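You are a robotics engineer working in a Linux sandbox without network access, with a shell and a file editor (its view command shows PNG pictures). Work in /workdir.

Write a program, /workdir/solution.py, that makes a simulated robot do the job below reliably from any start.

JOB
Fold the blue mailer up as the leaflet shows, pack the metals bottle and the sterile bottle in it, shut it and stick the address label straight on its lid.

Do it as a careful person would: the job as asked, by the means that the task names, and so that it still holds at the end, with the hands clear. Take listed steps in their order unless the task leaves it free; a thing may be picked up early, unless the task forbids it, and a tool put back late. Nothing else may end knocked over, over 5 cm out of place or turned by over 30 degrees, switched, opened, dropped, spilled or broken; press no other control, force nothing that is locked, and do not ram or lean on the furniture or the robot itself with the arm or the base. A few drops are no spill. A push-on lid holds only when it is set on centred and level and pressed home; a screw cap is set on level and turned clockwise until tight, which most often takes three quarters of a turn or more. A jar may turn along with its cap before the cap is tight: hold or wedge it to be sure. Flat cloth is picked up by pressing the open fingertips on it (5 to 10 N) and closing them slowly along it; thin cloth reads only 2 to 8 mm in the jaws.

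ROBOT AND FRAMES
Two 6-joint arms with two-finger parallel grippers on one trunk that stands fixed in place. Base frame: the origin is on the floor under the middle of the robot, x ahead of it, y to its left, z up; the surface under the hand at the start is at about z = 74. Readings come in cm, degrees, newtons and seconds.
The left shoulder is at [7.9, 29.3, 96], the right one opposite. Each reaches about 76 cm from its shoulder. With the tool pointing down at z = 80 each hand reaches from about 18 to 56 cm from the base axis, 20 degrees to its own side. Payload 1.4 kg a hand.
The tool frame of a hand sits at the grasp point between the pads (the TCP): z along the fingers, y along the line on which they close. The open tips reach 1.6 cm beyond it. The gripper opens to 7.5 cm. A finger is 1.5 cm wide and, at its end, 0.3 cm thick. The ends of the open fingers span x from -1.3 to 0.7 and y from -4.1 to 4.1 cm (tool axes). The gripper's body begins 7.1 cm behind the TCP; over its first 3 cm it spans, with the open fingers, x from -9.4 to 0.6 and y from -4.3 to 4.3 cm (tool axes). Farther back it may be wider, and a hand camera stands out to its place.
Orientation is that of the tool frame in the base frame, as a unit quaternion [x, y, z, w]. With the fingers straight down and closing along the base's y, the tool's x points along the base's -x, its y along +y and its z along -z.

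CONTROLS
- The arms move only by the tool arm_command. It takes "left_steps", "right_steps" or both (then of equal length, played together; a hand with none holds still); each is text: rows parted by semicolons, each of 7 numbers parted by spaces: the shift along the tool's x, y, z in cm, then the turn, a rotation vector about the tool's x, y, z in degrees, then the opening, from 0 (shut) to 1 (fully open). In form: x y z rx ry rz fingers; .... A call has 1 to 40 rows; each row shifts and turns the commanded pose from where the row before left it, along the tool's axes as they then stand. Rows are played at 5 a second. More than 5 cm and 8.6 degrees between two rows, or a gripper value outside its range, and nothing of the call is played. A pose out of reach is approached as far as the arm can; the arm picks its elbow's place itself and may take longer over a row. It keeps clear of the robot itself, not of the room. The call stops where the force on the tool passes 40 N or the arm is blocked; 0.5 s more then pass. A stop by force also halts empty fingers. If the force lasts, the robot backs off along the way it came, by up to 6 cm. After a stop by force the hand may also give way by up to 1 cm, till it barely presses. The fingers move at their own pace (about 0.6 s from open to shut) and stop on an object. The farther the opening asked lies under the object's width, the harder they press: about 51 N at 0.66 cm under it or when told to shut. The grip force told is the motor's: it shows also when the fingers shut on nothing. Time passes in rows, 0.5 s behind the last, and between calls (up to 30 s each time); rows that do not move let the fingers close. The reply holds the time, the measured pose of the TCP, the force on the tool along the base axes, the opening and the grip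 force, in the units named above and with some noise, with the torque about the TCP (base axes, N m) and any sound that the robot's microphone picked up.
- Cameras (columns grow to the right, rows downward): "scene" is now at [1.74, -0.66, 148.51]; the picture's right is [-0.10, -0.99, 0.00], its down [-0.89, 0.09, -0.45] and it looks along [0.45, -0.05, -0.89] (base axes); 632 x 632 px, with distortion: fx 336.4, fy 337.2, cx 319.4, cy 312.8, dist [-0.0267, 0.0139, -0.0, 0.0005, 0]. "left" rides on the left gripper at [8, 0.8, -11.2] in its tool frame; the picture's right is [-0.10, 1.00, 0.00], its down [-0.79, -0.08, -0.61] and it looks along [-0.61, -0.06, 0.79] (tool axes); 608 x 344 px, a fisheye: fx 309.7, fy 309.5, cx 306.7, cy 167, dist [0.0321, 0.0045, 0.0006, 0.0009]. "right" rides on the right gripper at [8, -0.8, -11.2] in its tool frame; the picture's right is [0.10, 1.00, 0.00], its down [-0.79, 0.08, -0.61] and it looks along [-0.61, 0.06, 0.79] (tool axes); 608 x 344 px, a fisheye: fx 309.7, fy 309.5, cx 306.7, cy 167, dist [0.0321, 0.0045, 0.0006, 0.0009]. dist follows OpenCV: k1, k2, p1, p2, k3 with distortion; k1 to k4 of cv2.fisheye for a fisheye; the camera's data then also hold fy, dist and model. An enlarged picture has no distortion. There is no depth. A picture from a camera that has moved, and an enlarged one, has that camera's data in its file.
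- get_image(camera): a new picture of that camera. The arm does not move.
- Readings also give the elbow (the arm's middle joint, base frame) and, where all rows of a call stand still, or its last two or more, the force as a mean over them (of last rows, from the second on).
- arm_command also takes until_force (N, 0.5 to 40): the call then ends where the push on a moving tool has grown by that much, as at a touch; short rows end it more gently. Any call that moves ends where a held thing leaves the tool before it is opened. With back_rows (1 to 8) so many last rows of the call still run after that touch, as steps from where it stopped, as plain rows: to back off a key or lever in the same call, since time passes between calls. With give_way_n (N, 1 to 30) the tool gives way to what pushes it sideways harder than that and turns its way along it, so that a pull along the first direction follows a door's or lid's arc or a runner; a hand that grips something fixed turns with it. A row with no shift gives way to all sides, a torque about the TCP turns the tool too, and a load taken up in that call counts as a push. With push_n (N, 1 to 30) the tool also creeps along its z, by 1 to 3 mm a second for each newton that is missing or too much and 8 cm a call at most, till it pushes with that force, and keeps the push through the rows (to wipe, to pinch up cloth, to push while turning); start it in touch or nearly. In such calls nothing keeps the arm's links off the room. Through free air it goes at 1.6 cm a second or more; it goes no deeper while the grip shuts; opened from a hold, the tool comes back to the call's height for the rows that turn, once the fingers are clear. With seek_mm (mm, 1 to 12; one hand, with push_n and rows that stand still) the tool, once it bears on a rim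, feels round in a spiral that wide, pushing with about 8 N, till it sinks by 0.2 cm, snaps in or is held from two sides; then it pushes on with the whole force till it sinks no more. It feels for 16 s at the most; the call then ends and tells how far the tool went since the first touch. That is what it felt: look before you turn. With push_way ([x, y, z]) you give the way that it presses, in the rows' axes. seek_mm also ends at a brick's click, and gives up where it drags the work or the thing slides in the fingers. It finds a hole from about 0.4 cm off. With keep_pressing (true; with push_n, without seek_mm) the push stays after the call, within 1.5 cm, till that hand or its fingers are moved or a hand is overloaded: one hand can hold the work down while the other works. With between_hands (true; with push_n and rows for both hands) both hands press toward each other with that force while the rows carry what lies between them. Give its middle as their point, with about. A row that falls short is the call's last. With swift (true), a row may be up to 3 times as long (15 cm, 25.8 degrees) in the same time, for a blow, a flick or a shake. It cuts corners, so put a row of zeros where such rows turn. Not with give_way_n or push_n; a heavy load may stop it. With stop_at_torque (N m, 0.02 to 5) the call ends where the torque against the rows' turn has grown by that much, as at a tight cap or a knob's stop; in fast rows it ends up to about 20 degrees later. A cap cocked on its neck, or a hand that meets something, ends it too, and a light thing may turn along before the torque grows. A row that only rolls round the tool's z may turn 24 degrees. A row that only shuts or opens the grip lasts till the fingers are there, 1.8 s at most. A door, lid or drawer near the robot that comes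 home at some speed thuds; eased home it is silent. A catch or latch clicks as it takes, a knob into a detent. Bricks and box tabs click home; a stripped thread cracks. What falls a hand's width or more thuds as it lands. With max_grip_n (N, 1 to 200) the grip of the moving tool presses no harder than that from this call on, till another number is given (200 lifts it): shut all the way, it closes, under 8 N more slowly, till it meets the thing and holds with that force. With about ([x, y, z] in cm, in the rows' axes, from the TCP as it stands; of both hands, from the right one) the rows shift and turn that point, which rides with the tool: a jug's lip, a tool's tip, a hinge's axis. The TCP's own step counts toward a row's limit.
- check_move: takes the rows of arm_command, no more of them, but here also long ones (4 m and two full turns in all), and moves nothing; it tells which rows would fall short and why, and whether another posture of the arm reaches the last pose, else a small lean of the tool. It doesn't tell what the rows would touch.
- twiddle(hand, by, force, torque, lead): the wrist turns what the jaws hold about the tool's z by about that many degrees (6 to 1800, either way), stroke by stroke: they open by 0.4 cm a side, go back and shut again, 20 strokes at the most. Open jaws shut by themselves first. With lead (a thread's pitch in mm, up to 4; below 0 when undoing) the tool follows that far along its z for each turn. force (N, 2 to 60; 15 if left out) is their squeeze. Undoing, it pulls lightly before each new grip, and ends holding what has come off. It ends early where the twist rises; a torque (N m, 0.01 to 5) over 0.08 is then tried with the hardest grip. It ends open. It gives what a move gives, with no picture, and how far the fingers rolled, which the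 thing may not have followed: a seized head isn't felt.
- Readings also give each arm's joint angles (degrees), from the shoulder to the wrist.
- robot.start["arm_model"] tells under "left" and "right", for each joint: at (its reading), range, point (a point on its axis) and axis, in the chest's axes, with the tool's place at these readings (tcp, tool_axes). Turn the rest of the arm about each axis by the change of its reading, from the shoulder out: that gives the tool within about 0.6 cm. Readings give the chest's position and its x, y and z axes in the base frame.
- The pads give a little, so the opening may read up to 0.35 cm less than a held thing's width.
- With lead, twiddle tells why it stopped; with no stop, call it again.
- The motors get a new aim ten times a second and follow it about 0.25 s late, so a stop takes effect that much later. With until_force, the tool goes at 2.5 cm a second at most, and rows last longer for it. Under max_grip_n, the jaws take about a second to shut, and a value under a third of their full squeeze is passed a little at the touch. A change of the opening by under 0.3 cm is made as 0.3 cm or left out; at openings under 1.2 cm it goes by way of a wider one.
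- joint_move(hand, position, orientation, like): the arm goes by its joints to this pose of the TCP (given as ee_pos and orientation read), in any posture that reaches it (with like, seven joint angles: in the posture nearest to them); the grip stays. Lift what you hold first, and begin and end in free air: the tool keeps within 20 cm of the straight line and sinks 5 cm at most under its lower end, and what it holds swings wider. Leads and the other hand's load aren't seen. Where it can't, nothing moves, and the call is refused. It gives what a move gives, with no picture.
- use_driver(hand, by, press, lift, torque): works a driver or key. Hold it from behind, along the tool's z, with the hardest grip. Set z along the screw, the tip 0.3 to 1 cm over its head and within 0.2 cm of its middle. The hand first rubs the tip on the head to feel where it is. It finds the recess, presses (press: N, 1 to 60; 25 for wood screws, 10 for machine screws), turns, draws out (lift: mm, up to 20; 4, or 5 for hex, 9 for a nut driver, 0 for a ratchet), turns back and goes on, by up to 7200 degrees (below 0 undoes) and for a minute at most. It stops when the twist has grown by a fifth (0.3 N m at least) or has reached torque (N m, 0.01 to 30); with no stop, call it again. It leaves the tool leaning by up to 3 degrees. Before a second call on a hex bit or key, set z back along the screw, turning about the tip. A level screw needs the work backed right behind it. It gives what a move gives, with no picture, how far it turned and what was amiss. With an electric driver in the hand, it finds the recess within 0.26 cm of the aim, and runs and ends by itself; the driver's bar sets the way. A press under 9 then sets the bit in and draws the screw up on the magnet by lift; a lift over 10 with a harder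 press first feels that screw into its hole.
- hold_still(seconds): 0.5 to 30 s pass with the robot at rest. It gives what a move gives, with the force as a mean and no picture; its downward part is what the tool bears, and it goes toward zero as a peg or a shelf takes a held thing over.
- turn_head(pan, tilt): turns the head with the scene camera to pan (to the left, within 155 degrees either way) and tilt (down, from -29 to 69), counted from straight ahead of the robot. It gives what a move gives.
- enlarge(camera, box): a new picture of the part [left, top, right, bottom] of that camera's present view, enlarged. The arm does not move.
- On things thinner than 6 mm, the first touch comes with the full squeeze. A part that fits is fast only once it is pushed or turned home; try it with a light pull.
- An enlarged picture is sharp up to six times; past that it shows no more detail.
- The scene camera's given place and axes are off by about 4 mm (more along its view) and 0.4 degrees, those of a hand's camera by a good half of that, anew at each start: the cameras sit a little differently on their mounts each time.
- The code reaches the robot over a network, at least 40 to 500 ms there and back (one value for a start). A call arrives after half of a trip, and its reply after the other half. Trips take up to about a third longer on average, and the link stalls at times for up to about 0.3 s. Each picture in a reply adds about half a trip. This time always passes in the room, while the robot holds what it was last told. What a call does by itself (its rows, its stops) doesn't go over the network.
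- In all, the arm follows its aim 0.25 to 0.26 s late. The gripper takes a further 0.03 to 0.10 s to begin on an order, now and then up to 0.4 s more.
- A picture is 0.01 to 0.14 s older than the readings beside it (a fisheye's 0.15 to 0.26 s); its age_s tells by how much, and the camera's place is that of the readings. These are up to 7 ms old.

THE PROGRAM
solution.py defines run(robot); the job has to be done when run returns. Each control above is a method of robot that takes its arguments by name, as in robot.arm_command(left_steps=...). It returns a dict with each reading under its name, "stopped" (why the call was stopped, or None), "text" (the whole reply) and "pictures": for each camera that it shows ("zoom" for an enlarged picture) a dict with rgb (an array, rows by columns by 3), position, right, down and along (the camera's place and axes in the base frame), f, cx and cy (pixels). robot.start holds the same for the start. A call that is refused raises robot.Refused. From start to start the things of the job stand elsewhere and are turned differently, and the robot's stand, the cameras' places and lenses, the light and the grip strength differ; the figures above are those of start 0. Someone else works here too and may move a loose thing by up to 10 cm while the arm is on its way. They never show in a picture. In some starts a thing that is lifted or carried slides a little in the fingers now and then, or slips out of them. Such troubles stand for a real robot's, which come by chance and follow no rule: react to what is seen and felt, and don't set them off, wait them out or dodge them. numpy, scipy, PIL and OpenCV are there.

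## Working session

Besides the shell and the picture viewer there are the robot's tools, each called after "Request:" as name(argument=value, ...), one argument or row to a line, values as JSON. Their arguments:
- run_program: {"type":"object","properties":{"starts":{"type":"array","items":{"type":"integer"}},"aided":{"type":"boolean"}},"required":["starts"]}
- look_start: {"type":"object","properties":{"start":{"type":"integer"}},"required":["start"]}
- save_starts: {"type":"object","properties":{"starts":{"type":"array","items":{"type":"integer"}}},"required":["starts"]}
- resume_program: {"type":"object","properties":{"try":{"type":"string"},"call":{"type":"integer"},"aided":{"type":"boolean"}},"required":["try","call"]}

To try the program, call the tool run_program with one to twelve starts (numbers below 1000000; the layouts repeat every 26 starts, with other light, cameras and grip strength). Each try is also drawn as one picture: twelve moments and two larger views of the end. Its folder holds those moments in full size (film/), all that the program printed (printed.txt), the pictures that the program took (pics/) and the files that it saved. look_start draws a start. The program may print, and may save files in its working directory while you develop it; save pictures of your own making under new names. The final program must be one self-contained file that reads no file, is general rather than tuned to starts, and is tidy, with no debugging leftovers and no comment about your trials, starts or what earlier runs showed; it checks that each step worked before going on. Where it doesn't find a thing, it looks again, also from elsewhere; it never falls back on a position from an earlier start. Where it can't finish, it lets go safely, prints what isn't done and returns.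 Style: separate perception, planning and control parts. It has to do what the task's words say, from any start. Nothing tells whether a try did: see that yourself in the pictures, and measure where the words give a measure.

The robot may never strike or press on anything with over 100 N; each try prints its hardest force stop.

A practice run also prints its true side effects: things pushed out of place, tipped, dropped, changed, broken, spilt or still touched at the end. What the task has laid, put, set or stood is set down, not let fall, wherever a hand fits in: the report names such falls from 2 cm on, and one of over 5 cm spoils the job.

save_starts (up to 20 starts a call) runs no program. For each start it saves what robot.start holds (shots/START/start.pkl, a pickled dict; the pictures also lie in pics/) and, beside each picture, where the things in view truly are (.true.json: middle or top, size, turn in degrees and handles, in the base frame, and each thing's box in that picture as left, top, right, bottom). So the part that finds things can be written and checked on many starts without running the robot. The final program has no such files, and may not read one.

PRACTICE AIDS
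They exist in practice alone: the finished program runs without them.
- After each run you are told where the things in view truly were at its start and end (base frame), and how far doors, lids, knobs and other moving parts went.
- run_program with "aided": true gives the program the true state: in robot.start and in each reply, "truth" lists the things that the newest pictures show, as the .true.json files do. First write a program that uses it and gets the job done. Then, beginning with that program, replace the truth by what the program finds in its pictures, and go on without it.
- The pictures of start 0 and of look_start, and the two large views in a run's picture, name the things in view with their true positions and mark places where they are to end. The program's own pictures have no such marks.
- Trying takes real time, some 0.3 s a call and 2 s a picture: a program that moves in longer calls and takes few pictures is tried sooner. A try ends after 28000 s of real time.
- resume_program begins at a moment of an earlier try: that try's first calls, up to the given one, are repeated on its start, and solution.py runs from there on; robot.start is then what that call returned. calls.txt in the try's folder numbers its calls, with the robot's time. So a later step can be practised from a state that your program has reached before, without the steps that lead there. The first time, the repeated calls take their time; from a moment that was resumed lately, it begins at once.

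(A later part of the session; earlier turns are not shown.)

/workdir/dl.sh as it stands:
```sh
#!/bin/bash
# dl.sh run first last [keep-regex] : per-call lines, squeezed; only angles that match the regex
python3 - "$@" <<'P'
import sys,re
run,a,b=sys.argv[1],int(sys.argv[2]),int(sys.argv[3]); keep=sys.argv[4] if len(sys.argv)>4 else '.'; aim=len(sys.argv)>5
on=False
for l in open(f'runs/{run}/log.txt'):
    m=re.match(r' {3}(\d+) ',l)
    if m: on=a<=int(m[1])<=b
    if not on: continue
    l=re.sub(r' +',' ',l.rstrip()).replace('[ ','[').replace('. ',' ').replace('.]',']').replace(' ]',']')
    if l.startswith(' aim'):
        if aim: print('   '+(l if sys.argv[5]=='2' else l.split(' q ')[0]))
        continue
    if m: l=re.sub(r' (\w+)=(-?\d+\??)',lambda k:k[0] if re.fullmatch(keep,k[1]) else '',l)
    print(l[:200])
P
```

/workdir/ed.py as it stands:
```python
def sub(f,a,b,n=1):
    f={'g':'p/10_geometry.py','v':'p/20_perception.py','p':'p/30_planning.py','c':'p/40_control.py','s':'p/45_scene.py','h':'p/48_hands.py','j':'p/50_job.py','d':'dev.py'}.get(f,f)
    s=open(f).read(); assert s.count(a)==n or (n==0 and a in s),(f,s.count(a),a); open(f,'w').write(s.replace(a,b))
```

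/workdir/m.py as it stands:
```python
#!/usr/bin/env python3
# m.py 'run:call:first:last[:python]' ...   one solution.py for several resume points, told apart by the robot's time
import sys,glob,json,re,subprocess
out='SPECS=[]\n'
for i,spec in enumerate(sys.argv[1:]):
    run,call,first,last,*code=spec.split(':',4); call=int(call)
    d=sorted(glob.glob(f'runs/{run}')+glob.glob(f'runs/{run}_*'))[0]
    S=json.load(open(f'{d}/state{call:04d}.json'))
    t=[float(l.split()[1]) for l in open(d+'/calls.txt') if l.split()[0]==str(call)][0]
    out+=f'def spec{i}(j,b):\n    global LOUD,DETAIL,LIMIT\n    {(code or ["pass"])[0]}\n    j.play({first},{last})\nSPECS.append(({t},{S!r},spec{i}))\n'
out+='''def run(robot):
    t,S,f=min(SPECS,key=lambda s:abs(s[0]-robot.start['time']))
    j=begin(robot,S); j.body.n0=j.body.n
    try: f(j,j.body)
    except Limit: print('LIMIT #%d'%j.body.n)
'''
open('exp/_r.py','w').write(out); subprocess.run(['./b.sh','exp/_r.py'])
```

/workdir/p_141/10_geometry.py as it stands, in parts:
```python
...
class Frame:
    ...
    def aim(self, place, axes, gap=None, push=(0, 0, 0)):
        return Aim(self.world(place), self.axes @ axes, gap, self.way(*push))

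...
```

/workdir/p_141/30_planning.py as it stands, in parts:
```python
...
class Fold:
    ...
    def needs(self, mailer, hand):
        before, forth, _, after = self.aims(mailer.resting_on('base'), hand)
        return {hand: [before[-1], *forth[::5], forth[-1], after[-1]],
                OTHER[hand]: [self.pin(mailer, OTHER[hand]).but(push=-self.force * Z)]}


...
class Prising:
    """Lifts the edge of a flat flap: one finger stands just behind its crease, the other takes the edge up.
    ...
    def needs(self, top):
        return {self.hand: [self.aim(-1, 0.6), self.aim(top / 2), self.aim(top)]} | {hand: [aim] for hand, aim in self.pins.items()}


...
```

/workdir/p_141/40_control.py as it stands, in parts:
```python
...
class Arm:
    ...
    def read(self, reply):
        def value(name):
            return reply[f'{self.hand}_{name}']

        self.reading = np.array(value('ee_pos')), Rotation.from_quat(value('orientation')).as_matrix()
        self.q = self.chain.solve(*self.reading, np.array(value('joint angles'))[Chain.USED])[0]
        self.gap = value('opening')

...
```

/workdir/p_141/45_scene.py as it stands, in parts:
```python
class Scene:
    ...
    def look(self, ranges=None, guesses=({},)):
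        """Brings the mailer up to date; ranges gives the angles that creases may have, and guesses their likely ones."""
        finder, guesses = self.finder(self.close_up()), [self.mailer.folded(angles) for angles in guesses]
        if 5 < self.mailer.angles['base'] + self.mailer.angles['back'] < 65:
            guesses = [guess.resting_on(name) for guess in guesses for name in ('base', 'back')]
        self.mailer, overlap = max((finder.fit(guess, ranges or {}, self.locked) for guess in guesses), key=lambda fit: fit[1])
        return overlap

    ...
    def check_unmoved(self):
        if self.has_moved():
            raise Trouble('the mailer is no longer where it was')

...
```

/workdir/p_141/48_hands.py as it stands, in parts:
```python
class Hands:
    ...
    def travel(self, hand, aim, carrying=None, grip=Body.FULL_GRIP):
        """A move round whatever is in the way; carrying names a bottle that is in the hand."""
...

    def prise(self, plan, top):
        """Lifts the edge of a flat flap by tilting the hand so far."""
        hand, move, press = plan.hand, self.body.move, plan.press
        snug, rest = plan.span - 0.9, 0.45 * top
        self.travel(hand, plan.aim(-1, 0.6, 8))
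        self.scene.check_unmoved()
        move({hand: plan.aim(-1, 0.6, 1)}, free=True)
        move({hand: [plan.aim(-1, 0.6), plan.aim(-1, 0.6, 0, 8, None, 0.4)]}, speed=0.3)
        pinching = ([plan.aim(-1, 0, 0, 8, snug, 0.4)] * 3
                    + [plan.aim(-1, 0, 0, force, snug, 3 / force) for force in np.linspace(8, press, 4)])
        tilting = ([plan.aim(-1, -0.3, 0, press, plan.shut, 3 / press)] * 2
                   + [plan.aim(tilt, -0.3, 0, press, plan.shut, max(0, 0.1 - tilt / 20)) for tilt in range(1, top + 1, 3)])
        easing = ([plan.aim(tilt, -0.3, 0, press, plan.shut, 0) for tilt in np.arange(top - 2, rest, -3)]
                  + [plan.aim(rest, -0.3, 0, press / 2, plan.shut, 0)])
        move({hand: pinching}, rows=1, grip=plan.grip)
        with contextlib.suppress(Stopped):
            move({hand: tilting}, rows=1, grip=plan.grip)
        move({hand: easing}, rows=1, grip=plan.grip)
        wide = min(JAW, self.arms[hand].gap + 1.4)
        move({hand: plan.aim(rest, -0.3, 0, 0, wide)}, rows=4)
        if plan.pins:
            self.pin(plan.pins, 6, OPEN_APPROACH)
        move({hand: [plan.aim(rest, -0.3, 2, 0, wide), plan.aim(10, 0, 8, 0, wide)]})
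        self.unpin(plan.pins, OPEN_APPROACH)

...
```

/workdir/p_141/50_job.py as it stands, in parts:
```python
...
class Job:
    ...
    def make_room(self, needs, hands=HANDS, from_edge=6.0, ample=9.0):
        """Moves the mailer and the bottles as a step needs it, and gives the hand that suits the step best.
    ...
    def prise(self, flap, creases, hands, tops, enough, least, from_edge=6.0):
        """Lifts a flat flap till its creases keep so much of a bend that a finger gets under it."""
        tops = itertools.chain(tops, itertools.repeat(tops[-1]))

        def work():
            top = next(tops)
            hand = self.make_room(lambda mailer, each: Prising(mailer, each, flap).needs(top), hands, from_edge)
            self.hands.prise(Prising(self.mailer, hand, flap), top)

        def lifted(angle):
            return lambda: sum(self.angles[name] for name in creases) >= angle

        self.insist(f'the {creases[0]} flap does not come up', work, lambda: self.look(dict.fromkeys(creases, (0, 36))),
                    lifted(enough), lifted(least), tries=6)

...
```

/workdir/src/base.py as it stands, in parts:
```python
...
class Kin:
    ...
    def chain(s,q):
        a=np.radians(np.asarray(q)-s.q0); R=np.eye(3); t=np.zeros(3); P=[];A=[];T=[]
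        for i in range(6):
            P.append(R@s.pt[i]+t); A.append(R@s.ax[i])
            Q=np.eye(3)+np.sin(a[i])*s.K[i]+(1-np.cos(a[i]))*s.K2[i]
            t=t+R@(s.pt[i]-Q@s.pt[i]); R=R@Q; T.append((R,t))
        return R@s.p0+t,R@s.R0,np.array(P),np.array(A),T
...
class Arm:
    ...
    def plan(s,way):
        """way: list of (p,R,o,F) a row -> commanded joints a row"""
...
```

```bash
cd /workdir && cat dev.py; for s in "141_start225 150 168" "141_start226 153 166" "141_start230 172 184" "141_start231 17 22" "141_start229 149 157"; do echo "--- $s"; ./dl.sh $s 'back|base|lid' 1; done
```

```text
# ---- dev harness ----
import re,pickle,json,time,traceback
np.set_printoptions(precision=1,suppress=True,linewidth=190)
NAMES={'front wall':'front','back wall':'back','lid':'lid','tuck flap':'tuck'}
for _h in HANDS: NAMES|={_h+' front ear':_h+' front ear',_h+' back ear':_h+' back ear',_h+' outer wall':_h+' outer',_h+' wall top':_h+' top',_h+' inner wall':_h+' inner',_h+' lid wing':_h+' wing'}
ab=lambda k:''.join(w[0] for w in k.split()).upper() if ' ' in k else k
LOG=[]
def log(*a):
    LOG.append(' '.join(map(str,a)))
    with open('log.txt','a') as f: f.write(LOG[-1]+'\n')
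    if LOUD: print(LOG[-1])
LOUD=False; DETAIL=(); LIMIT=9999
class Limit(BaseException): pass
_read=Arm.read
def dev_read(s,r): _read(s,r); s.grip=r[s.hand+'_finger_force']; s.force=np.array(r[s.hand+'_wrist_force'])
Arm.read=dev_read
class DevBody(Body):
    chk=False; joints=False; snap=(); split=0; n0=0
    def __init__(s,robot,n=0):
        Body.__init__(s,robot); s.truth={}; s.n=n; s.note(robot.start)
    def note(s,r):
        for t in r.get('truth',[]): t['n']=s.n; s.truth[t['name'].replace('blue mailer ','')]=t
        T=s.truth
        if T.get('blue mailer',{}).get('n')!=s.n and all(T.get(k,{}).get('n')==s.n and T[k]['now']>80 for k in ('left wall top','right wall top')):
            l,r=(np.array(T[k]['centre']) for k in ('left wall top','right wall top')); T['blue mailer']=dict(centre=((l+r)/2).round(1).tolist(),yaw=round(np.degrees(np.arctan2(*(r-l)[1::-1]))),tilt=0,n=s.n)
    def call(s,c,**a):
        if s.n>=s.n0+LIMIT: raise Limit
        if c=='arm_command' and s.split and any(f.name in DETAIL for f in traceback.extract_stack()):
            R={k:v.split(';') for k,v in a.items() if k.endswith('steps')}; n=len(next(iter(R.values())))
            if n>s.split+2:
                r=s.call(c,**(a|{k:';'.join(v[:s.split]) for k,v in R.items()}))
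                if r['stopped']: return r
                r=s.call(c,**(a|{k:';'.join(v[s.split:]) for k,v in R.items()}))
                if r['stopped']: w=r['stopped'].split(); w[3]=str(int(w[3])+s.split); r['stopped']=' '.join(w)
                return r
        if c=='arm_command' and s.chk:
            t=s.robot.check_move(**{k:v for k,v in a.items() if k.endswith('steps')})['text']; s.n+=1
            if 'fall short' in t: log('  SHORT',s.n,re.sub(r'row [\d, ]+ \(','(',t)[:150])
        s.n+=1; r=Body.call(s,c,**a); s.note(r)
        if r.get('stopped'): log('  STOP',s.n,r['stopped'][:110])
        h=[l for l in r.get('text','').split('\n') if l.startswith('heard')]
        if h: log('  SOUND',s.n,h[0][:100])
        if c=='arm_command' and any(f.name in DETAIL for f in traceback.extract_stack()):
            s.job.note()
            for k in s.snap:
                cv2.imwrite('snap%04d_%s.png'%(s.n,k),s.robot.get_image(camera=k)['pictures'][k]['rgb'][:,:,::-1])
            s.n+=len(s.snap)
            if s.joints:
                for h,m in s.arms.items():
                    if h+'_steps' in a: log('       aim',s.job.mailer.local(m.aim.tip).round(1),'push',m.aim.push@s.job.mailer.axes,'q',m.q.round(),'lag',m.goal-m.q,'trim',m.trim,'off %.1f %.0f'%(np.linalg.norm(m.sent[0]-m.reading[0]),np.linalg.norm(rotvec_of(m.sent[1].T@m.reading[1]))),a[h+'_steps'].count(';')+1)
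        return r
    def reset(s,h):
        a=s.arms[h]; log('  RESET',s.n,h,(a.command-a.q-a.band).round(1)); Body.reset(s,h)
    def true(s):
        m=s.truth.get('blue mailer')
        return m and Mailer(*m['centre'][:2],m['yaw'],{NAMES[k]:t['now'] for k,t in s.truth.items() if k in NAMES})
_look=Scene.look
def dev_look(s,ranges=None,guesses=({},)):
    g=s.mailer; ov=_look(s,ranges,guesses); b=s.body; T=b.true(); m=s.mailer; T=T and (T.resting_on('back') if m.angles['base']>3 else T); ranges=ranges or {}
    stale={NAMES[k] for k,t in b.truth.items() if k in NAMES and t['n']!=b.n}
    pickle.dump(dict(pic={k:v for k,v in b.reply['pictures']['zoom'].items()},he=b.head_error,ob=s.other_blue,guess=(*g.origin[:2],g.yaw,g.angles),ranges=ranges,guesses=guesses,true=T and (*T.origin[:2],T.yaw,T.angles),stale=stale),open('look%04d.pkl'%b.n,'wb'))
    if T: log(' look#%d (%.1f %.1f %.0f)d%s%+.0f ov%.2f'%(b.n,*m.origin[:2],wrap(m.yaw),(m.origin-T.origin)[:2].round(1),wrap(m.yaw-T.yaw),ov),' '.join('%s=%.0f%s%s'%(ab(k),T.angles[k],'?'*(k in stale),'(%.0f)'%m.angles[k] if abs(m.angles[k]-T.angles[k])>4 else '') for k in PANELS if abs(m.angles[k]-T.angles[k])>8 and k not in stale or (k in ranges and max(abs(T.angles[k]),abs(m.angles[k]))>1.5)))
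    else: log(' look#%d (%.1f %.1f %.0f) ov%.2f'%(b.n,*m.origin[:2],wrap(m.yaw),ov),' '.join('%s=%.0f'%(ab(k),m.angles[k]) for k in ranges))
    b.job.save(); return ov
Scene.look=dev_look
_stray=MailerFinder.stray
def dev_stray(s,m):
    r=_stray(s,m)
    if r>.03: log('  stray %.2f'%r)
    return r
MailerFinder.stray=dev_stray
_find=Scene.find
def dev_find(s,view,name):
    ok=_find(s,view,name)
    if name!='mailer':
        f=s.bench.feeder if name=='label' else s.bench.bottles.get(name); t=s.body.truth.get('address label' if name=='label' else name)
        log(' find#%d'%s.body.n,name[:7],f.pose.round() if ok else 'NOT FOUND',*(('d',f.origin[:2]-t['centre'][:2],round(wrap(f.yaw-t['yaw']))) if ok and t else ()))
        s.body.job.save()
    return ok
Scene.find=dev_find
_near=Scene.label_near
def dev_near(s,g,h,slope=0.):
    f=_near(s,g,h,slope); t=s.body.truth.get('address label'); T=s.body.true()
    log(' label#%d'%s.body.n,'exp',g.pose,round(h,1),'seen',f and f.pose,*(('true',t['centre'],t['yaw'],t.get('tilt'),'?'*(t['n']!=s.body.n),'on box',T.local(t['centre']),round(wrap(t['yaw']-T.yaw))) if t and T else ())); return f
Scene.label_near=dev_near
_side=Hands.look_from_side
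def dev_side(s):
    _side(s); b=s.body; m=s.scene.mailer; T=b.truth
    pickle.dump(dict(pic=b.reply['pictures'],m=(*m.pose,m.angles)),open('side%04d.pkl'%b.n,'wb'))
    log(' side#%d'%b.n,*['%s=%s%s(%.0f)'%(ab(NAMES[k]),round(T[k]['now']) if k in T else '-','?'*(T.get(k,{}).get('n')!=b.n),m.angles[NAMES[k]]) for k in ('lid','tuck flap')]); b.job.save()
Hands.look_from_side=dev_side
def _traced(cls,name,show):
    f=getattr(cls,name)
    def g(s,*a,**k):
        n=s.body.n
        try: r=f(s,*a,**k)
        except Trouble as e: log('  !%s#%d-%d: %s'%(name,n,s.body.n,str(e)[:80])); raise
        if show: log(' %s#%d-%d'%(name,n,s.body.n),show(s,r,*a))
        return r
    setattr(cls,name,g)
for _n,_f in dict(calibrate=lambda s,r,h:'%s %.2f %s %s'%(h,r,s.arms[h].errors.offset,s.arms[h].errors.base),slide=lambda s,r,st,p,f:'%d/%d -> %s'%(len(next(iter(st.values()))),len(p),s.scene.mailer.pose.round()),
    shift=lambda s,r,p:'-> %s'%p[-1].pose.round(),tow=lambda s,r,h,p:'%s -> %s'%(h,p[-1].pose.round()),prise=lambda s,r,p,t:'%s %d'%(p.hand,t),push_round=lambda s,r,f,h,e=0:'%s %s %.1f'%(h,f.panel,e),raise_side=None,lock_side=lambda s,r,w,c:'%s clicks %d'%(w.hand,s.body.clicks),
    carry=lambda s,r,n,p:'%s %s %s -> %s'%(n[:7],p.hand,p.grip,p.goal.pose.round()),shut=lambda s,r,h:h,pin=None,pinch_wing=lambda s,r,h:'%s %.2f/%.0f'%(h,s.arms[h].gap,s.arms[h].grip),hold_lid=lambda s,r,h:'%s %.2f/%.0f'%(h,s.arms[h].gap,s.arms[h].grip),let_go_of_lid=lambda s,r,h:h,take_label=lambda s,r,g:(g.heading,g.pitch),lay_label=None,touch_off=None).items(): _traced(Hands,_n,_f)
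for _n in ('set_aside','make_room'): _traced(Job,_n,None)
_route=Surroundings.route
def dev_route(s,a,b,wanted=2.5):
    r=_route(s,a,b,wanted); c=s.clearance(b); ca=s.clearance(a); m=min(map(s.clearance,r))
    if m<min(ca,c,1.5)-.3 or c<.3: log('  LACK',s.hand,round(m,1),b.tip.round(),round(ca,1),round(c,1))
    return r
Surroundings.route=dev_route
class DevJob(Job):
    on=()
    def __init__(s,b): Job.__init__(s,b); b.job=s
    def save(s):
        b=s.body; m=s.mailer; B=s.bench
        json.dump(dict(E={h:a.errors.values.tolist() for h,a in b.arms.items()},bands={h:[a.bands[1].tolist(),a.bands[-1].tolist()] for h,a in b.arms.items()},he=b.head_error.tolist(),m=[*m.origin[:2],m.yaw,m.angles],
            edge=B.edge,ob=s.scene.other_blue.round(1).tolist(),leaflet=B.leaflet.tolist(),feeder=B.feeder and B.feeder.pose.tolist(),bottles={k:v.pose.tolist() for k,v in B.bottles.items()},gap={h:a.aim.gap for h,a in b.arms.items()},n=b.n),open('state%04d.json'%b.n,'w'),default=float)
    def load(s,S):
        b=s.body; B=s.bench; b.head_error=np.array(S['he']); s.scene.mailer=Mailer(*S['m'])
        for h in HANDS:
            if s.angles[h+' outer']>80:
                L=['front','back']+[h+' '+k for k in ('outer','top','inner','front ear','back ear')]; s.expect(dict.fromkeys(L,90)); s.scene.locked|=set(L)
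        B.edge=S['edge']; B.leaflet=np.reshape(S['leaflet'],(-1,3)); B.feeder=S['feeder'] and Frame(*S['feeder']); B.bottles={k:Frame(*v) for k,v in S['bottles'].items()}
        for h,a in b.arms.items(): a.believe(Errors(S['E'][h])); a.bands={1:np.array(S['bands'][h][0]),-1:np.array(S['bands'][h][1])}; Body.reset(b,h)
        v=b.turn_head(0,62); s.scene.other_blue=np.reshape(S['ob'],(-1,3)) if 'ob' in S else find_leaflet(View(b.head_picture))[1]
    def note(s,t=''):
        m=s.mailer; b=s.body; T=b.true(); st=[f.name for f in traceback.extract_stack() if f.name in DETAIL]
        log('   %d'%b.n,t,*['%s%s%.1f/%.0f <%.0f F%s'%(h[0].upper(),m.local(a.actual.tip).round(1),a.gap,a.grip,np.degrees(np.arctan2(-SIDE[h]*(a.actual.axes[:,2]@m.axes[:,0]),-a.actual.axes[2,2])),(a.force@m.axes).round(0)) for h,a in b.arms.items() if a.actual.tip[2]<90 or (a.actual.tip[2]<99 and abs(m.local(a.actual.tip)[0])<12)],
            *(['|',m.local(T.origin)[:2].round(1),round(wrap(T.yaw-m.yaw)),*['%s=%.0f%s'%(ab(NAMES[k]),t['now'],'?'*(t['n']!=b.n)) for k,t in sorted(b.truth.items()) if k in NAMES and abs(t['now'])>1.5 and any(o in NAMES[k] for o in s.on)]] if T else []))
    def play(s,first=0,last=99):
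        for i,(name,step) in enumerate(s.steps().items()):
            if first<=i<=last:
                t0=time.process_time(); n=s.body.n; log('==',i,name)
                try: step()
                except Trouble as e: print('GAVE UP',i,name,'#%d'%s.body.n,e); log('GAVE UP',e); s.hands.withdraw(); break
                except Exception: print(traceback.format_exc()[-900:]); break
                s.save(); log('   done #%d t%.0f cpu%.0f'%(s.body.n,s.body.reply.get('time',0),time.process_time()-t0))
        else: print('THROUGH #%d'%s.body.n)
def begin(robot,S=None):
    j=DevJob(DevBody(robot,S['n'] if S else 0))
    if S: j.load(S)
    return j
--- 141_start225 150 168
 151 L[-11 7.2 7.5]6.6/0 <0 F[-3 -5 0] | [0.2 0.2] 0
    aim [-11 7.3 8.1] push [0 0 0]
 153 L[-10.9 7.2 0.7]6.6/0 <0 F[0 -0 1] | [0.2 0.2] 0
    aim [-11 7.3 1.1] push [0 0 0]
 154 L[-10.8 7.3 0.2]6.9/0 <0 F[-0 -0 12] | [0.2 0.1] 0
    aim [-11 7.3 0.1] push [0 0 -8]
 155 L[-10.6 7.5 0.7]5.5/6 <1 F[-2 1 28] | [0.3 -0.1] 0
    aim [-11 7 0.1] push [0 0 -24]
 STOP 156 stopped in row 16 (left hand): the force on the tool passed its limit at 40 N (the readings are from after the
 156 L[-10.5 7.9 3]4.7/0 <1 F[-0 -0 0] | [0.4 -0.3] 1 back=23
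    aim [-11 5.8 2.4] push [0 0 -24]
 157 L[-10.7 6.8 1.2]4.4/5 <1 F[-2 -0 6] | [0.2 -0.9] 0 back=12
    aim [-11 6.6 1.3] push [0 0 -12]
 158 L[-11 6.8 1.2]5.8/0 <0 F[-1 -1 -1] | [0.5 -1.1] 2 back=11
    aim [-11 6.6 1.3] push [0 0 0]
 159 L[-10.9 6.8 1.2]5.8/0 <0 F[-1 -2 -1] R[10.5 -0.9 11.5]4.0/0 <38 F[2 -4 0] | [0.6 -1.1] 2 back=11
    aim [10.5 -1 11.5] push [0 0 0]
 161 L[-10.9 6.8 1.3]5.8/0 <0 F[-2 -1 -2] R[6.7 0.1 1.5]4.0/0 <38 F[1 -3 2] | [0.5 -1.1] 2 back=11
    aim [6.5 -0 1.5] push [0 0 0]
 162 L[-10.9 6.7 1.3]5.8/0 <0 F[-2 -0 -2] R[6.6 0.2 0.7]4.0/0 <38 F[1 2 5] | [0.5 -1.1] 2 back=10
    aim [6.5 -0 0.5] push [0 0 -4.2]
 163 L[-10.9 6.7 1.3]5.8/0 <0 F[-2 -0 -3] R[6.6 0.3 0.8]4.0/0 <38 F[-3 -1 3] | [0.6 -1.1] 2 back=10
    aim [6.6 0.2 0.7] push [0 0 -6]
 164 L[-10.9 6.7 1.3]5.8/0 <0 F[-1 0 -1] R[6.5 0.3 0.7]4.0/0 <38 F[1 -1 6] | [0.6 -1.1] 2 back=10
    aim [6.6 0.3 0.8] push [0 0 -6]
 165 L[-10.8 6.4 8]5.8/0 <-0 F[-4 -5 -0] R[6.4 0.2 0.8]4.0/0 <38 F[2 -1 6] | [0.4 -1.2] 2 back=9
    aim [-11 7 8.7] push [0 0 0]
 166 L[-10.8 6.3 8]5.8/0 <-0 F[-3 -5 -1] R[10.4 -1 11.7]4.0/0 <38 F[-1 -1 -3] | [0.4 -1.1] 2 back=9
    aim [10.4 -0.8 11.8] push [0 0 0]
 prise#150-166 left 49
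 167 R[10.5 -1 11.8]4.0/0 <38 F[-1 -0 -1] | [0.4 -1.1] 2 back=9
    aim [-26 -2.1 17] push [0 0 0]
 RESET 167 left [-0.1 -3.1 3.1 -3 -0.2 0.3]
--- 141_start226 153 166
 153 R[10.5 -0.8 12]4.0/0 <38 F[-1 -1 -2] | [0.4 0.3] 0 back=19
    aim [-26.4 -4.4 17] push [0 0 0]
 154 | [0.4 0.3] 0 back=19?
    aim [25.4 -8.3 17] push [0 0 0]
 look#155 (39.0 5.0 -86)d[-0.7 0.2]+0 ov0.97 base=19
 156 R[4.9 -3.1 11.6]4.6/0 <37 F[1 -2 -1] | [0.2 0.7] 0 back=19
    aim [5 -3.3 11.5] push [0 0 0]
 158 R[1.1 -2.1 1.7]4.6/0 <36 F[2 -2 2] | [0.3 0.4] 0 back=18
    aim [1 -2.3 1.5] push [0 0 0]
 159 R[0.7 -1.8 1.3]4.6/0 <37 F[-0 1 17] | [0.3 0.4] 0 back=18
    aim [1 -2.3 0.5] push [0 0 -14]
 160 R[0.5 -1.5 1.7]4.6/0 <37 F[-1 -1 16] | [0.3 0.4] 0 back=18
    aim [0.7 -1.8 1.3] push [0 0 -20]
 161 R[0.4 -1.5 1.7]4.6/0 <38 F[2 -1 17] | [0.3 0.4] 0 back=18
    aim [0.5 -1.5 1.7] push [0 0 -20]
 162 L[-15.3 16.7 9.2]0.0/42 <56 F[1 -2 -2] R[0.4 -1.5 1.7]4.6/0 <38 F[2 -1 18] | [0.3 0.4] 0 back=18
    aim [-15.3 16.2 8.7] push [0 0 0]
 163 L[-15.2 16.6 0.6]0.0/42 <56 F[1 -5 2] R[0.4 -1.5 1.7]4.6/0 <38 F[2 -1 18] | [0.3 0.4] 0 back=18
    aim [-15.3 16.2 0.7] push [0 0 0]
 STOP 164 stopped in row 4 (left hand): the force on the tool passed its limit at 40 N (the readings are from after the
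 164 L[-14 16.2 0.4]0.0/0 <57 F[1 -1 1] R[0.1 -1.2 2]4.6/0 <39 F[2 -1 4] | [0.2 0.4] 0 back=18
    aim [-10.6 15.9 1.3] push [0 0 0]
 165 L[-14.1 16.2 0.3]0.0/0 <57 F[-1 -2 0] R[0.4 -1.4 1.8]4.6/0 <38 F[-3 2 14] | [0.2 0.4] 0 back=18
    aim [0.1 -1.2 2] push [0 0 -20]
 !push_round#161-165: stopped in row 4 (left hand): the force on the tool passed its limit at 40 N (th
 166 L[-14.4 16.5 0.4]0.0/0 <56 F[1 -1 -1] R[0.6 -1.7 1.2]4.6/0 <37 F[-1 -1 -2] | [0.2 0.4] 0 back=18
    aim [-14.1 16.2 0.3] push [0 0 0]
    aim [0.4 -1.4 1.8] push [0 0 0]
--- 141_start230 172 184
 172 | [4 2.2] -4 back=16?
    aim [-26 -1.2 17] push [0 0 0]
 173 | [4 2.2] -4 back=16?
    aim [26 1.2 17] push [0 0 0]
 look#174 (35.0 14.2 -97)d[-0 0.3]+0 ov0.97
 175 L[-6.1 -3.2 10]0.0/42 <13 F[-1 0 2] | [0.3 0.1] 0 back=16
    aim [-6 -3.5 10.4] push [0 0 0]
 176 L[-6.1 -3.1 10]0.0/43 <13 F[0 -1 2] R[5.6 -3.7 10.3]0.0/44 <13 F[5 -2 -0] | [0.3 0.1] 0 back=16
    aim [6 -3.5 10.4] push [0 0 0]
 178 L[-5.9 -0 1.1]0.0/43 <13 F[-0 -0 2] R[5.9 -0.7 1.4]0.0/43 <13 F[-1 0 2] | [0.3 -0.1] 0 back=16
    aim [-6 -0.5 1.4] push [0 0 0]
    aim [6 -0.5 1.4] push [0 0 0]
 179 L[-6 0.1 0.4]0.0/43 <13 F[-2 -1 12] R[5.5 -0.5 0.9]0.0/43 <14 F[-2 -0 10] | [0.3 -0.1] 1 back=16
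    aim [-6 -0.5 0.4] push [0 0 -7.7]
    aim [6 -0.5 0.4] push [0 0 -7.7]
 180 L[-6 0.2 0.5]0.0/43 <13 F[-1 -6 16] R[5.3 -0.5 1]0.0/43 <14 F[-1 1 8] | [0.3 -0.1] 0 back=16
    aim [-6 0.1 0.4] push [0 0 -11]
    aim [5.5 -0.5 0.9] push [0 0 -11]
 181 L[-6 0.2 0.5]0.0/43 <13 F[-2 -4 17] R[5.3 -0.5 1]0.0/43 <14 F[3 -1 12] | [0.3 -0.1] 0 back=16
    aim [-6 0.2 0.5] push [0 0 -11]
    aim [5.3 -0.5 1] push [0 0 -11]
 STOP 182 stopped in row 8 (left hand): the force on the tool passed its limit at 40 N (the readings are from after the
 182 L[-8.2 -0.7 0.8]0.0/0 <12 F[-0 -1 0] R[3.3 -1.7 1.1]0.0/44 <14 F[-4 2 3] | [-1.8 -1.3] 1 back=17
    aim [-9.5 -3.6 0.5] push [-4.1 -3.6 -11]
    aim [2.5 -2.2 1] push [-5 -2.3 -11]
 !slide#174-182: stopped in row 8 (left hand): the force on the tool passed its limit at 40 N (th
 183 L[-8.4 -0.5 0.9]0.0/0 <12 F[-0 -1 -2] R[3.5 -1.6 1.1]0.0/43 <14 F[-3 2 -2] | [-1.8 -1.3] 1 back=17
    aim [-8.2 -0.7 0.8] push [0 0 0]
    aim [3.3 -1.7 1.1] push [0 0 0]
 184 L[-8.7 -0.8 0.7]1.4/0 <11 F[-0 -2 2] R[3.5 -1.6 1.1]0.0/43 <14 F[-2 2 -2] | [-1.8 -1.3] 1 back=17
    aim [-8.4 -0.5 0.9] push [0 0 0]
--- 141_start231 17 22
 17 L[-1.8 -7.3 1.2]0.0/41 <-27 F[-1 -1 10] R[-4.5 16 0.9]0.0/43 <-11 F[0 1 14] | [0.1 -0.5] 0
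    aim [-1.5 -7 0.5] push [0 0 -6.3]
    aim [-4.5 16.2 0.5] push [0 0 -6.3]
 18 L[-1.9 -7.3 1.4]0.0/41 <-27 F[-1 0 8] R[-4.5 15.9 1]0.0/42 <-11 F[-1 1 8] | [0.1 -0.5] 0
    aim [-1.8 -7.3 1.2] push [0 0 -9]
    aim [-4.5 16 0.9] push [0 0 -9]
 19 L[-2 -7.3 1.4]0.0/41 <-27 F[2 0 9] R[-4.6 15.8 1]0.0/43 <-10 F[1 -2 8] | [0.1 -0.5] 0
    aim [-1.9 -7.3 1.4] push [0 0 -9]
    aim [-4.5 15.9 1] push [0 0 -9]
 STOP 20 stopped in row 33 (right hand): the force on the tool passed its limit at 40 N (the readings are from after th
 20 L[5.4 -3.8 1.7]0.0/41 <-26 F[2 2 0] R[-19.1 -3.3 0.8]0.0/0 <-9 F[-0 -1 -0] | [1.6 0.3] 55
    aim [7.2 -1.2 1.4] push [2 4 -9]
    aim [-15 -8.7 1] push [2.6 -3.7 -9]
 !slide#12-20: stopped in row 33 (right hand): the force on the tool passed its limit at 40 N (
 21 L[5.1 -3.9 1.8]0.0/41 <-26 F[1 1 -2] R[-19 -3.1 0.7]0.0/0 <-9 F[-1 -1 -4] | [1.6 0.3] 55
    aim [5.4 -3.8 1.7] push [0 0 0]
    aim [-19.1 -3.3 0.8] push [0 0 0]
 22 L[5.2 -3.8 1.5]1.5/0 <-25 F[4 2 1] R[-19 -3.1 0.8]0.0/0 <-9 F[0 -1 -2] | [1.6 0.3] 55
    aim [5.1 -3.9 1.8] push [0 0 0]
--- 141_start229 149 157
 150 R[10.9 7.3 8]6.8/0 <-0 F[2 -6 -0] | [-0.5 -0.1] 0
    aim [11 7.3 8.1] push [0 0 0]
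 152 R[11 7.4 1.2]6.8/0 <-0 F[-0 -0 2] | [-0.5 -0.1] 0
    aim [11 7.3 1.1] push [0 0 0]
 153 R[10.7 7.5 0.2]6.8/0 <1 F[-1 2 10] | [-0.5 -0.1] 0
    aim [11 7.3 0.1] push [0 0 -8]
 154 R[10.6 7.8 0.7]5.4/5 <0 F[1 1 25] | [-0.5 -0.3] 0
    aim [11 7 0.1] push [0 0 -24]
 STOP 155 stopped in row 22 (right hand): the arm was blocked; the commanded pose is now the measured one
 155 R[10.5 7.4 3.6]4.5/14 <2 F[1 -1 2] | [-0.4 -1.3] 1 back=48
    aim [11 5.8 2.4] push [0 0 -24]
 156 R[11 6.5 1.3]4.5/14 <0 F[1 -1 8] | [-0.2 -1.7] 0 back=21
    aim [11 6.6 1.3] push [0 0 -12]
 157 R[11.1 6.7 1.2]5.8/0 <-0 F[0 -1 1] | [-0.3 -1.7] 1 back=19
    aim [11 6.6 1.3] push [0 0 0]
```

```bash
cd /workdir && cat > e142.py <<'E'
exec(open('ed.py').read())
sub('h','''    def prise(self, plan, top):
        """Lifts the edge of a flat flap by tilting the hand so far."""
        hand, move, press = plan.hand, self.body.move, plan.press
        snug, rest = plan.span - 0.9, 0.45 * top
        self.travel(hand, plan.aim(-1, 0.6, 8))
        self.scene.check_unmoved()
        move({hand: plan.aim(-1, 0.6, 1)}, free=True)
        move({hand: [plan.aim(-1, 0.6), plan.aim(-1, 0.6, 0, 8, None, 0.4)]}, speed=0.3)
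        pinching = ([plan.aim(-1, 0, 0, 8, snug, 0.4)] * 3
                    + [plan.aim(-1, 0, 0, force, snug, 3 / force) for force in np.linspace(8, press, 4)])
        tilting = ([plan.aim(-1, -0.3, 0, press, plan.shut, 3 / press)] * 2
                   + [plan.aim(tilt, -0.3, 0, press, plan.shut, max(0, 0.1 - tilt / 20)) for tilt in range(1, top + 1, 3)])
''','''    def prise(self, plan, top, dip=1, spread=0.6):
        """Lifts the edge of a flat flap by tilting the hand so far; the outer finger first dips, so far out from the edge."""
        hand, move, press = plan.hand, self.body.move, plan.press
        snug, rest = plan.span - 0.9, 0.45 * top
        self.travel(hand, plan.aim(-dip, spread, 8))
        self.scene.check_unmoved()
        move({hand: plan.aim(-dip, spread, 1)}, free=True)
        move({hand: [plan.aim(-dip, spread), plan.aim(-dip, spread, 0, 8, None, 0.4)]}, speed=0.3)
        pinching = ([plan.aim(-dip, 0, 0, 8, snug, 0.4)] * 3
                    + [plan.aim(-dip, 0, 0, force, snug, 3 / force) for force in np.linspace(8, press, 4)])
        tilting = ([plan.aim(-dip, -0.3, 0, press, plan.shut, 3 / press)] * 2
                   + [plan.aim(tilt, -0.3, 0, press, plan.shut, max(0, 0.1 - tilt / 20)) for tilt in range(2 - dip, top + 1, 3)])
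''')
sub('d',"prise=lambda s,r,p,t:'%s %d'%(p.hand,t)","prise=lambda s,r,p,t,*a:'%s %d %s'%(p.hand,t,a)")
E
python3 e142.py
cat > exp/x1.py <<'E'
def trial(j,hand,top,dip,spread):
    j.hands.prise(Prising(j.mailer,hand,'front'),top,dip,spread); j.look({'front':(0,36)})
E
./m.py "141_start220:85:1:0:DETAIL=('prise',); j.on=('front',); [(j.hands.prise(Prising(j.mailer,h,'front'),12,d,s), j.look({'front':(0,36)})) for h,d,s in (('left',1,0.6),('left',4,0.6),('left',1,1.1),('left',4,1.1),('right',1,0.6),('right',4,1.1),('left',7,1.1),('right',7,1.1))]"
```

```text
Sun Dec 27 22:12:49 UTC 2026
```

Request:
resume_program(
  try="141_start220",
  call=85,
  aided=true,
)

```text
start 220: the program ran to its end; ended at 324 s after 93 calls; force stops 1, the hardest at 40 N; side effects: none; picture: runs/142_start220/film.png
truly, at the start (base frame, cm): blue mailer middle [33.8, -8.6, 74.1], turned -50.0 degrees; metals bottle middle [47.0, 21.2, 75.7], turned -152.0 degrees; blue mailer inside top [34.1, -8.3, 74.2], turned -50.0 degrees; sterile bottle middle [37.1, 40.9, 75.7], turned 29.0 degrees; address label middle [38.4, -35.5, 81.5], turned -71.0 degrees; blue mailer front wall middle [27.8, -13.5, 74.1], turned to 0.0 degrees (shut 90.0, open 0.0); blue mailer left back ear middle [32.2, 5.3, 74.1], turned to 0.0 degrees (shut 90.0, open 0.0); blue mailer left lid wing middle [39.1, 9.6, 74.1], turned to 0.0 degrees (shut 90.0, open 0.0); blue mailer back wall middle [39.8, -3.6, 74.1], turned to -0.0 degrees (shut 90.0, open 0.0); blue mailer left inner wall middle [22.6, 4.9, 74.1], turned to 0.0 degrees (shut 90.0, open 0.0); blue mailer left wall top middle [24.3, 2.8, 74.1], turned to 0.0 degrees (shut 90.0, open 0.0); blue mailer left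 outer wall middle [26.1, 0.7, 74.1], turned to -0.0 degrees (shut 90.0, open 0.0); blue mailer left front ear middle [20.5, -4.5, 74.1], turned to -0.0 degrees (shut 90.0, open 0.0); blue mailer right outer wall middle [41.6, -17.9, 74.1], turned to 0.0 degrees (shut 90.0, open 0.0); blue mailer right front ear middle [35.4, -22.4, 74.1], turned to -0.0 degrees (shut 90.0, open 0.0); blue mailer right wall top middle [43.3, -20.0, 74.1], turned to 0.0 degrees (shut 90.0, open 0.0)
truly, at the end (base frame, cm): blue mailer middle [34.9, 0.8, 74.1], turned -95.0 degrees; metals bottle middle [47.0, 21.2, 75.7], turned -152.0 degrees; blue mailer inside top [35.3, 0.8, 74.2], turned -95.0 degrees; sterile bottle middle [37.1, 40.9, 75.7], turned 29.0 degrees; address label middle [38.4, -35.5, 81.5], turned -71.0 degrees; label feeder middle [42.5, -34.1, 77.7], turned -71.0 degrees; blue mailer right inner wall middle [33.2, -16.6, 74.1], turned to -0.0 degrees (shut 90.0, open 0.0); blue mailer left inner wall middle [36.5, 18.3, 74.1], turned to -0.0 degrees (shut 90.0, open 0.0); blue mailer right wall top middle [33.5, -13.9, 74.1], turned to 0.1 degrees (shut 90.0, open 0.0); blue mailer left wall top middle [36.3, 15.6, 74.1], turned to -0.0 degrees (shut 90.0, open 0.0); blue mailer right outer wall middle [33.7, -11.2, 74.1], turned to 0.1 degrees (shut 90.0, open 0.0); blue mailer left outer wall middle [36.0, 12.9, 74.1], turned to 0.1 degrees (shut 90.0, open 0.0); blue mailer left front ear middle [28.4, 13.1, 74.1], turned to 0.4 degrees (shut 90.0, open 0.0); blue mailer right back ear middle [41.4, -11.5, 74.1], turned to 0.1 degrees (shut 90.0, open 0.0); blue mailer right front ear middle [26.2, -10.0, 74.1], turned to 0.1 degrees (shut 90.0, open 0.0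); blue mailer left back ear middle [43.6, 11.7, 74.1], turned to 0.2 degrees (shut 90.0, open 0.0)
truly, parts that move: blue mailer front wall turns from 90 (shut) to 0 (open) degrees: 0 at the start, 0 to 14 on the way, 0.2 at the end; blue mailer left back ear turns from 90 (shut) to 0 (open) degrees: 0 at the start, 0 to 0.2 on the way, 0.2 at the end; blue mailer left lid wing turns from 90 (shut) to 0 (open) degrees: 0 at the start, 0 to 0.1 on the way, 0.1 at the end; blue mailer back wall turns from 90 (shut) to 0 (open) degrees: -0 at the start, -0.1 to -0 on the way, -0.1 at the end; blue mailer left inner wall turns from 90 (shut) to 0 (open) degrees: 0 at the start, 0 to 0 on the way, -0 at the end; blue mailer left wall top turns from 90 (shut) to 0 (open) degrees: 0 at the start, 0 to 0 on the way, -0 at the end; blue mailer left outer wall turns from 90 (shut) to 0 (open) degrees: -0 at the start, -0 to 0.2 on the way, 0.1 at the end; blue mailer left front ear turns from 90 (shut) to 0 (open) degrees: -0 at the start, -0 to 0.4 on the way, 0.4 at the end
THROUGH #178
```

```bash
cd /workdir && ./dl.sh 142_start220 86 180 front | grep -v '^ [0-9]* |' | grep -v ' 8\.[0-9]\]' | cut -c1-120
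```

```text
 92 L[-2.6 -7.4 1.3]6.9/0 <8 F[-3 -3 1] | [-0.1 0.3] 0
 93 L[-2.4 -7.2 0.6]6.9/0 <8 F[0 -1 12] | [-0.1 0.3] 0
 94 L[-2.3 -6.6 0.7]5.4/0 <10 F[0 -4 28] | [-0.1 0.4] 0
 95 L[-2.2 -6.2 1.2]4.5/0 <11 F[-0 -1 27] | [-0.1 0.4] 0
 96 L[-2.3 -6.4 0.9]4.5/0 <11 F[2 2 13] | [-0.1 0.4] 0
 97 L[-2.7 -7.1 0.7]5.9/0 <10 F[0 1 -2] | [-0.1 0.5] 0
 prise#89-98 left 12 (1, 0.6)
 look#101 (33.3 0.9 -95)d[-0.3 -0.1]-0 ov0.97 front=0?
 104 L[-2.6 -7.3 1.2]7.1/0 <15 F[-0 -1 2] | [-0.1 0.3] 0
 105 L[-2.6 -7.2 0.6]7.1/0 <15 F[-0 -1 12] | [-0.1 0.3] 0
 106 L[-2.5 -6.4 0.6]5.4/0 <6 F[0 -4 28] | [-0.1 0.3] 0
 STOP 107 stopped in row 2 (left hand): the force on the tool passed its limit at 40 N (the readings are from after the
 107 L[-2.1 -6.3 1.2]5.1/0 <7 F[1 -1 7] | [-0.1 0.3] 0
 108 L[-2.4 -6.4 0.8]4.5/0 <10 F[2 2 17] | [-0.2 0.2] 0
 109 L[-2.8 -7.3 0.7]5.9/0 <10 F[-0 -2 2] | [-0.2 0.2] 0
 110 L[-3.1 -7.5 8]5.9/0 <9 F[1 0 -2] | [-0.2 0.2] 0
 prise#101-110 left 12 (4, 0.6)
 look#112 (33.2 0.9 -95)d[-0.3 -0.2]-0 ov0.98 front=0?
 113 L[-3 -8 7.5]7.4/0 <9 F[-2 -3 -1] | [-0.2 0.3] 0
 115 L[-3 -8 0.7]7.4/0 <5 F[-2 -3 1] | [-0.2 0.3] 0
 116 L[-2.7 -7.9 0.7]7.4/0 <6 F[1 -1 17] | [-0.2 0.3] 0
 117 L[-2.6 -6.9 0.7]5.6/5 <11 F[0 -4 32] | [-0.1 0.2] 0 front=4
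 118 L[-2.6 -7 1]5.6/12 <10 F[1 -2 30] | [-0.1 0.2] 0 front=13
 119 L[-2.7 -7.2 0.9]4.9/12 <10 F[2 0 16] | [-0.1 0.2] 0 front=8
 120 L[-3.1 -8.1 0.8]6.3/0 <9 F[0 -3 4] | [-0.1 0.3] 0
 prise#112-121 left 12 (1, 1.1)
 look#123 (33.3 0.9 -95)d[-0.3 -0.1]-0 ov0.98 front=0?
 124 L[-2.9 -7.9 7.5]7.5/0 <10 F[-3 -3 1] | [-0.1 0.3] 0
 126 L[-3 -8.1 0.6]7.5/0 <2 F[-3 -2 1] | [-0.1 0.3] 0
 127 L[-2.6 -7.8 0.6]7.5/0 <3 F[0 -2 16] | [-0.1 0.3] 0
 128 L[-2.6 -7 0.6]5.7/14 <8 F[1 -5 32] | [-0.1 0.1] 0 front=4
 129 L[-2.5 -7 1]5.7/14 <10 F[-1 -2 29] | [-0.1 0.1] 0 front=14
 130 L[-2.6 -7.3 0.9]4.9/14 <10 F[1 -1 17] | [-0.1 0.1] 0 front=8
 131 L[-3 -7.9 0.8]6.3/0 <10 F[-1 -3 1] | [-0.2 0.5] -1
 prise#123-132 left 12 (4, 1.1)
 look#134 (33.5 0.9 -95)d[-0.3 -0.1]+1 ov0.98 front=0?
 137 R[2.5 -7.6 1.3]6.9/0 <9 F[-1 -0 3] | [-0.1 0.3] -1
 138 R[2.5 -7.4 0.5]6.9/0 <9 F[-2 -2 11] | [-0.1 0.3] -1
 139 R[2.3 -7 0.6]5.5/2 <11 F[-1 -4 27] | [-0.2 0.4] 0 front=4
 140 R[2.2 -7 1.2]5.5/15 <11 F[-0 -3 27] | [-0.2 0.4] 0 front=13
 141 R[2.5 -7.3 0.9]4.9/10 <11 F[-2 0 12] | [-0.2 0.4] 0 front=8
 142 R[3 -7.3 0.8]6.2/0 <10 F[0 -1 -2] | [-0 1] -1
 prise#134-143 right 12 (1, 0.6)
 look#145 (34.2 0.6 -96)d[-0.3 -0.2]+0 ov0.98 front=0?
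 148 R[2.6 -7.8 1.1]7.5/0 <7 F[3 -2 1] | [-0.2 0.3] 0
 149 R[2.6 -7.7 0.4]7.5/0 <7 F[-0 1 12] | [-0.2 0.3] 0
 150 R[2.4 -7.9 0.6]5.5/0 <11 F[-1 -7 29] | [-0.2 0] 0
 151 R[2.2 -7.5 1.3]4.5/0 <11 F[-0 -1 27] | [-0.2 0] 0
 152 R[2.5 -7.5 0.9]4.5/0 <11 F[-4 0 14] | [-0.2 0] 0
 153 R[2.7 -7.2 0.8]5.9/0 <10 F[0 -1 -2] | [-0.1 0.3] 0
 prise#145-154 right 12 (4, 1.1)
 look#156 (34.2 0.6 -96)d[-0.3 -0.1]+0 ov0.98
 157 L[-2.9 -7.9 7.5]7.5/0 <10 F[-4 -3 0] | [-0.1 0.3] 0
 159 L[-2.9 -8.1 0.5]7.5/0 <14 F[1 -1 3] | [-0.1 0.3] 0
 160 L[-2.7 -7.8 0.6]7.5/0 <15 F[-0 1 18] | [-0.1 0.3] 0
 161 L[-2.7 -7.4 0.5]5.5/0 <7 F[2 -4 32] | [-0.2 -0.2] 0
 162 L[-2.5 -7.4 1.1]5.2/15 <11 F[1 -3 29] | [-0.2 -0.2] 0 front=14
 163 L[-2.7 -7.7 0.9]4.6/8 <10 F[2 0 17] | [-0.2 -0.2] 0 front=9
 164 L[-2.9 -7.5 0.8]6.0/0 <10 F[-0 -1 -1] | [-0.2 0.4] 0
 prise#156-165 left 12 (7, 1.1)
 look#167 (34.2 0.7 -95)d[-0.4 -0.1]+1 ov0.98 front=0?
 170 R[2.7 -7.9 0.8]7.5/0 <13 F[-1 -1 2] | [-0.2 0.4] -1
 171 R[2.5 -7.7 0.5]7.5/0 <14 F[-1 1 13] | [-0.2 0.4] -1
 172 R[2.5 -7.7 0.4]5.4/0 <8 F[-1 -4 31] | [-0.2 0.2] -1
 173 R[2.2 -7.5 1.3]4.7/11 <11 F[-1 -2 28] | [-0.2 0.2] -1 front=13
 174 R[2.5 -7.6 0.9]4.7/11 <11 F[-2 1 14] | [-0.2 0.2] -1 front=9
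 175 R[2.8 -7.3 0.8]6.1/0 <10 F[1 -1 -2] | [-0.2 0.7] 0
 prise#167-176 right 12 (7, 1.1)
 look#178 (34.5 0.7 -95)d[-0.4 -0.1]-0 ov0.98 front=0?
```

```bash
cd /workdir && cp p_141/48_hands.py p/48_hands.py && cat > e142.py <<'E'
exec(open('ed.py').read())
sub('h','''    def prise(self, plan, top):
        """Lifts the edge of a flat flap by tilting the hand so far."""
''','''    def prise(self, plan, spread, top):
        """Lifts the edge of a flat flap by tilting the hand up to top; spread is the room left between finger and edge."""
''')
sub('h','''        self.travel(hand, plan.aim(-1, 0.6, 8))
        self.scene.check_unmoved()
        move({hand: plan.aim(-1, 0.6, 1)}, free=True)
        move({hand: [plan.aim(-1, 0.6), plan.aim(-1, 0.6, 0, 8, None, 0.4)]}, speed=0.3)
''','''        self.travel(hand, plan.aim(-1, spread, 8))
        self.scene.check_unmoved()
        move({hand: plan.aim(-1, spread, 1)}, free=True)
        move({hand: [plan.aim(-1, spread), plan.aim(-1, spread, 0, 8, None, 0.4)]}, speed=0.3)
''')
sub('j','''        tops = itertools.chain(tops, itertools.repeat(tops[-1]))

        def work():
            top = next(tops)
            hand = self.make_room(lambda mailer, each: Prising(mailer, each, flap).needs(top), hands, from_edge)
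            self.hands.prise(Prising(self.mailer, hand, flap), top)
''','''        ways = itertools.chain(itertools.product([0.6], tops), itertools.cycle(itertools.product((1.1, 1.1, 0.6), tops[-1:])))

        def work():
            spread, top = next(ways)
            hand = self.make_room(lambda mailer, each: Prising(mailer, each, flap).needs(top), hands, from_edge)
            self.hands.prise(Prising(self.mailer, hand, flap), spread, top)
''')
sub('j',"lifted(enough), lifted(least), tries=6)","lifted(enough), lifted(least), tries=8)")
sub('d',"prise=lambda s,r,p,t,*a:'%s %d %s'%(p.hand,t,a)","prise=lambda s,r,p,t,a:'%s %.1f %d'%(p.hand,t,a)")
E
python3 e142.py; ./m.py "141_start220:108:3:9:DETAIL=('raise_side','lock_side','push_round','pinch_wing','hold_lid','let_go_of_wing','let_go_of_lid','shut','carry','take_label','lay_label','rub_label','prise','slide','tow','pin','unpin','withdraw','travel','shift','bend_lid'); j.on=('',); b.joints=True"
```

```text
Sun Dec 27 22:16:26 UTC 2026
```

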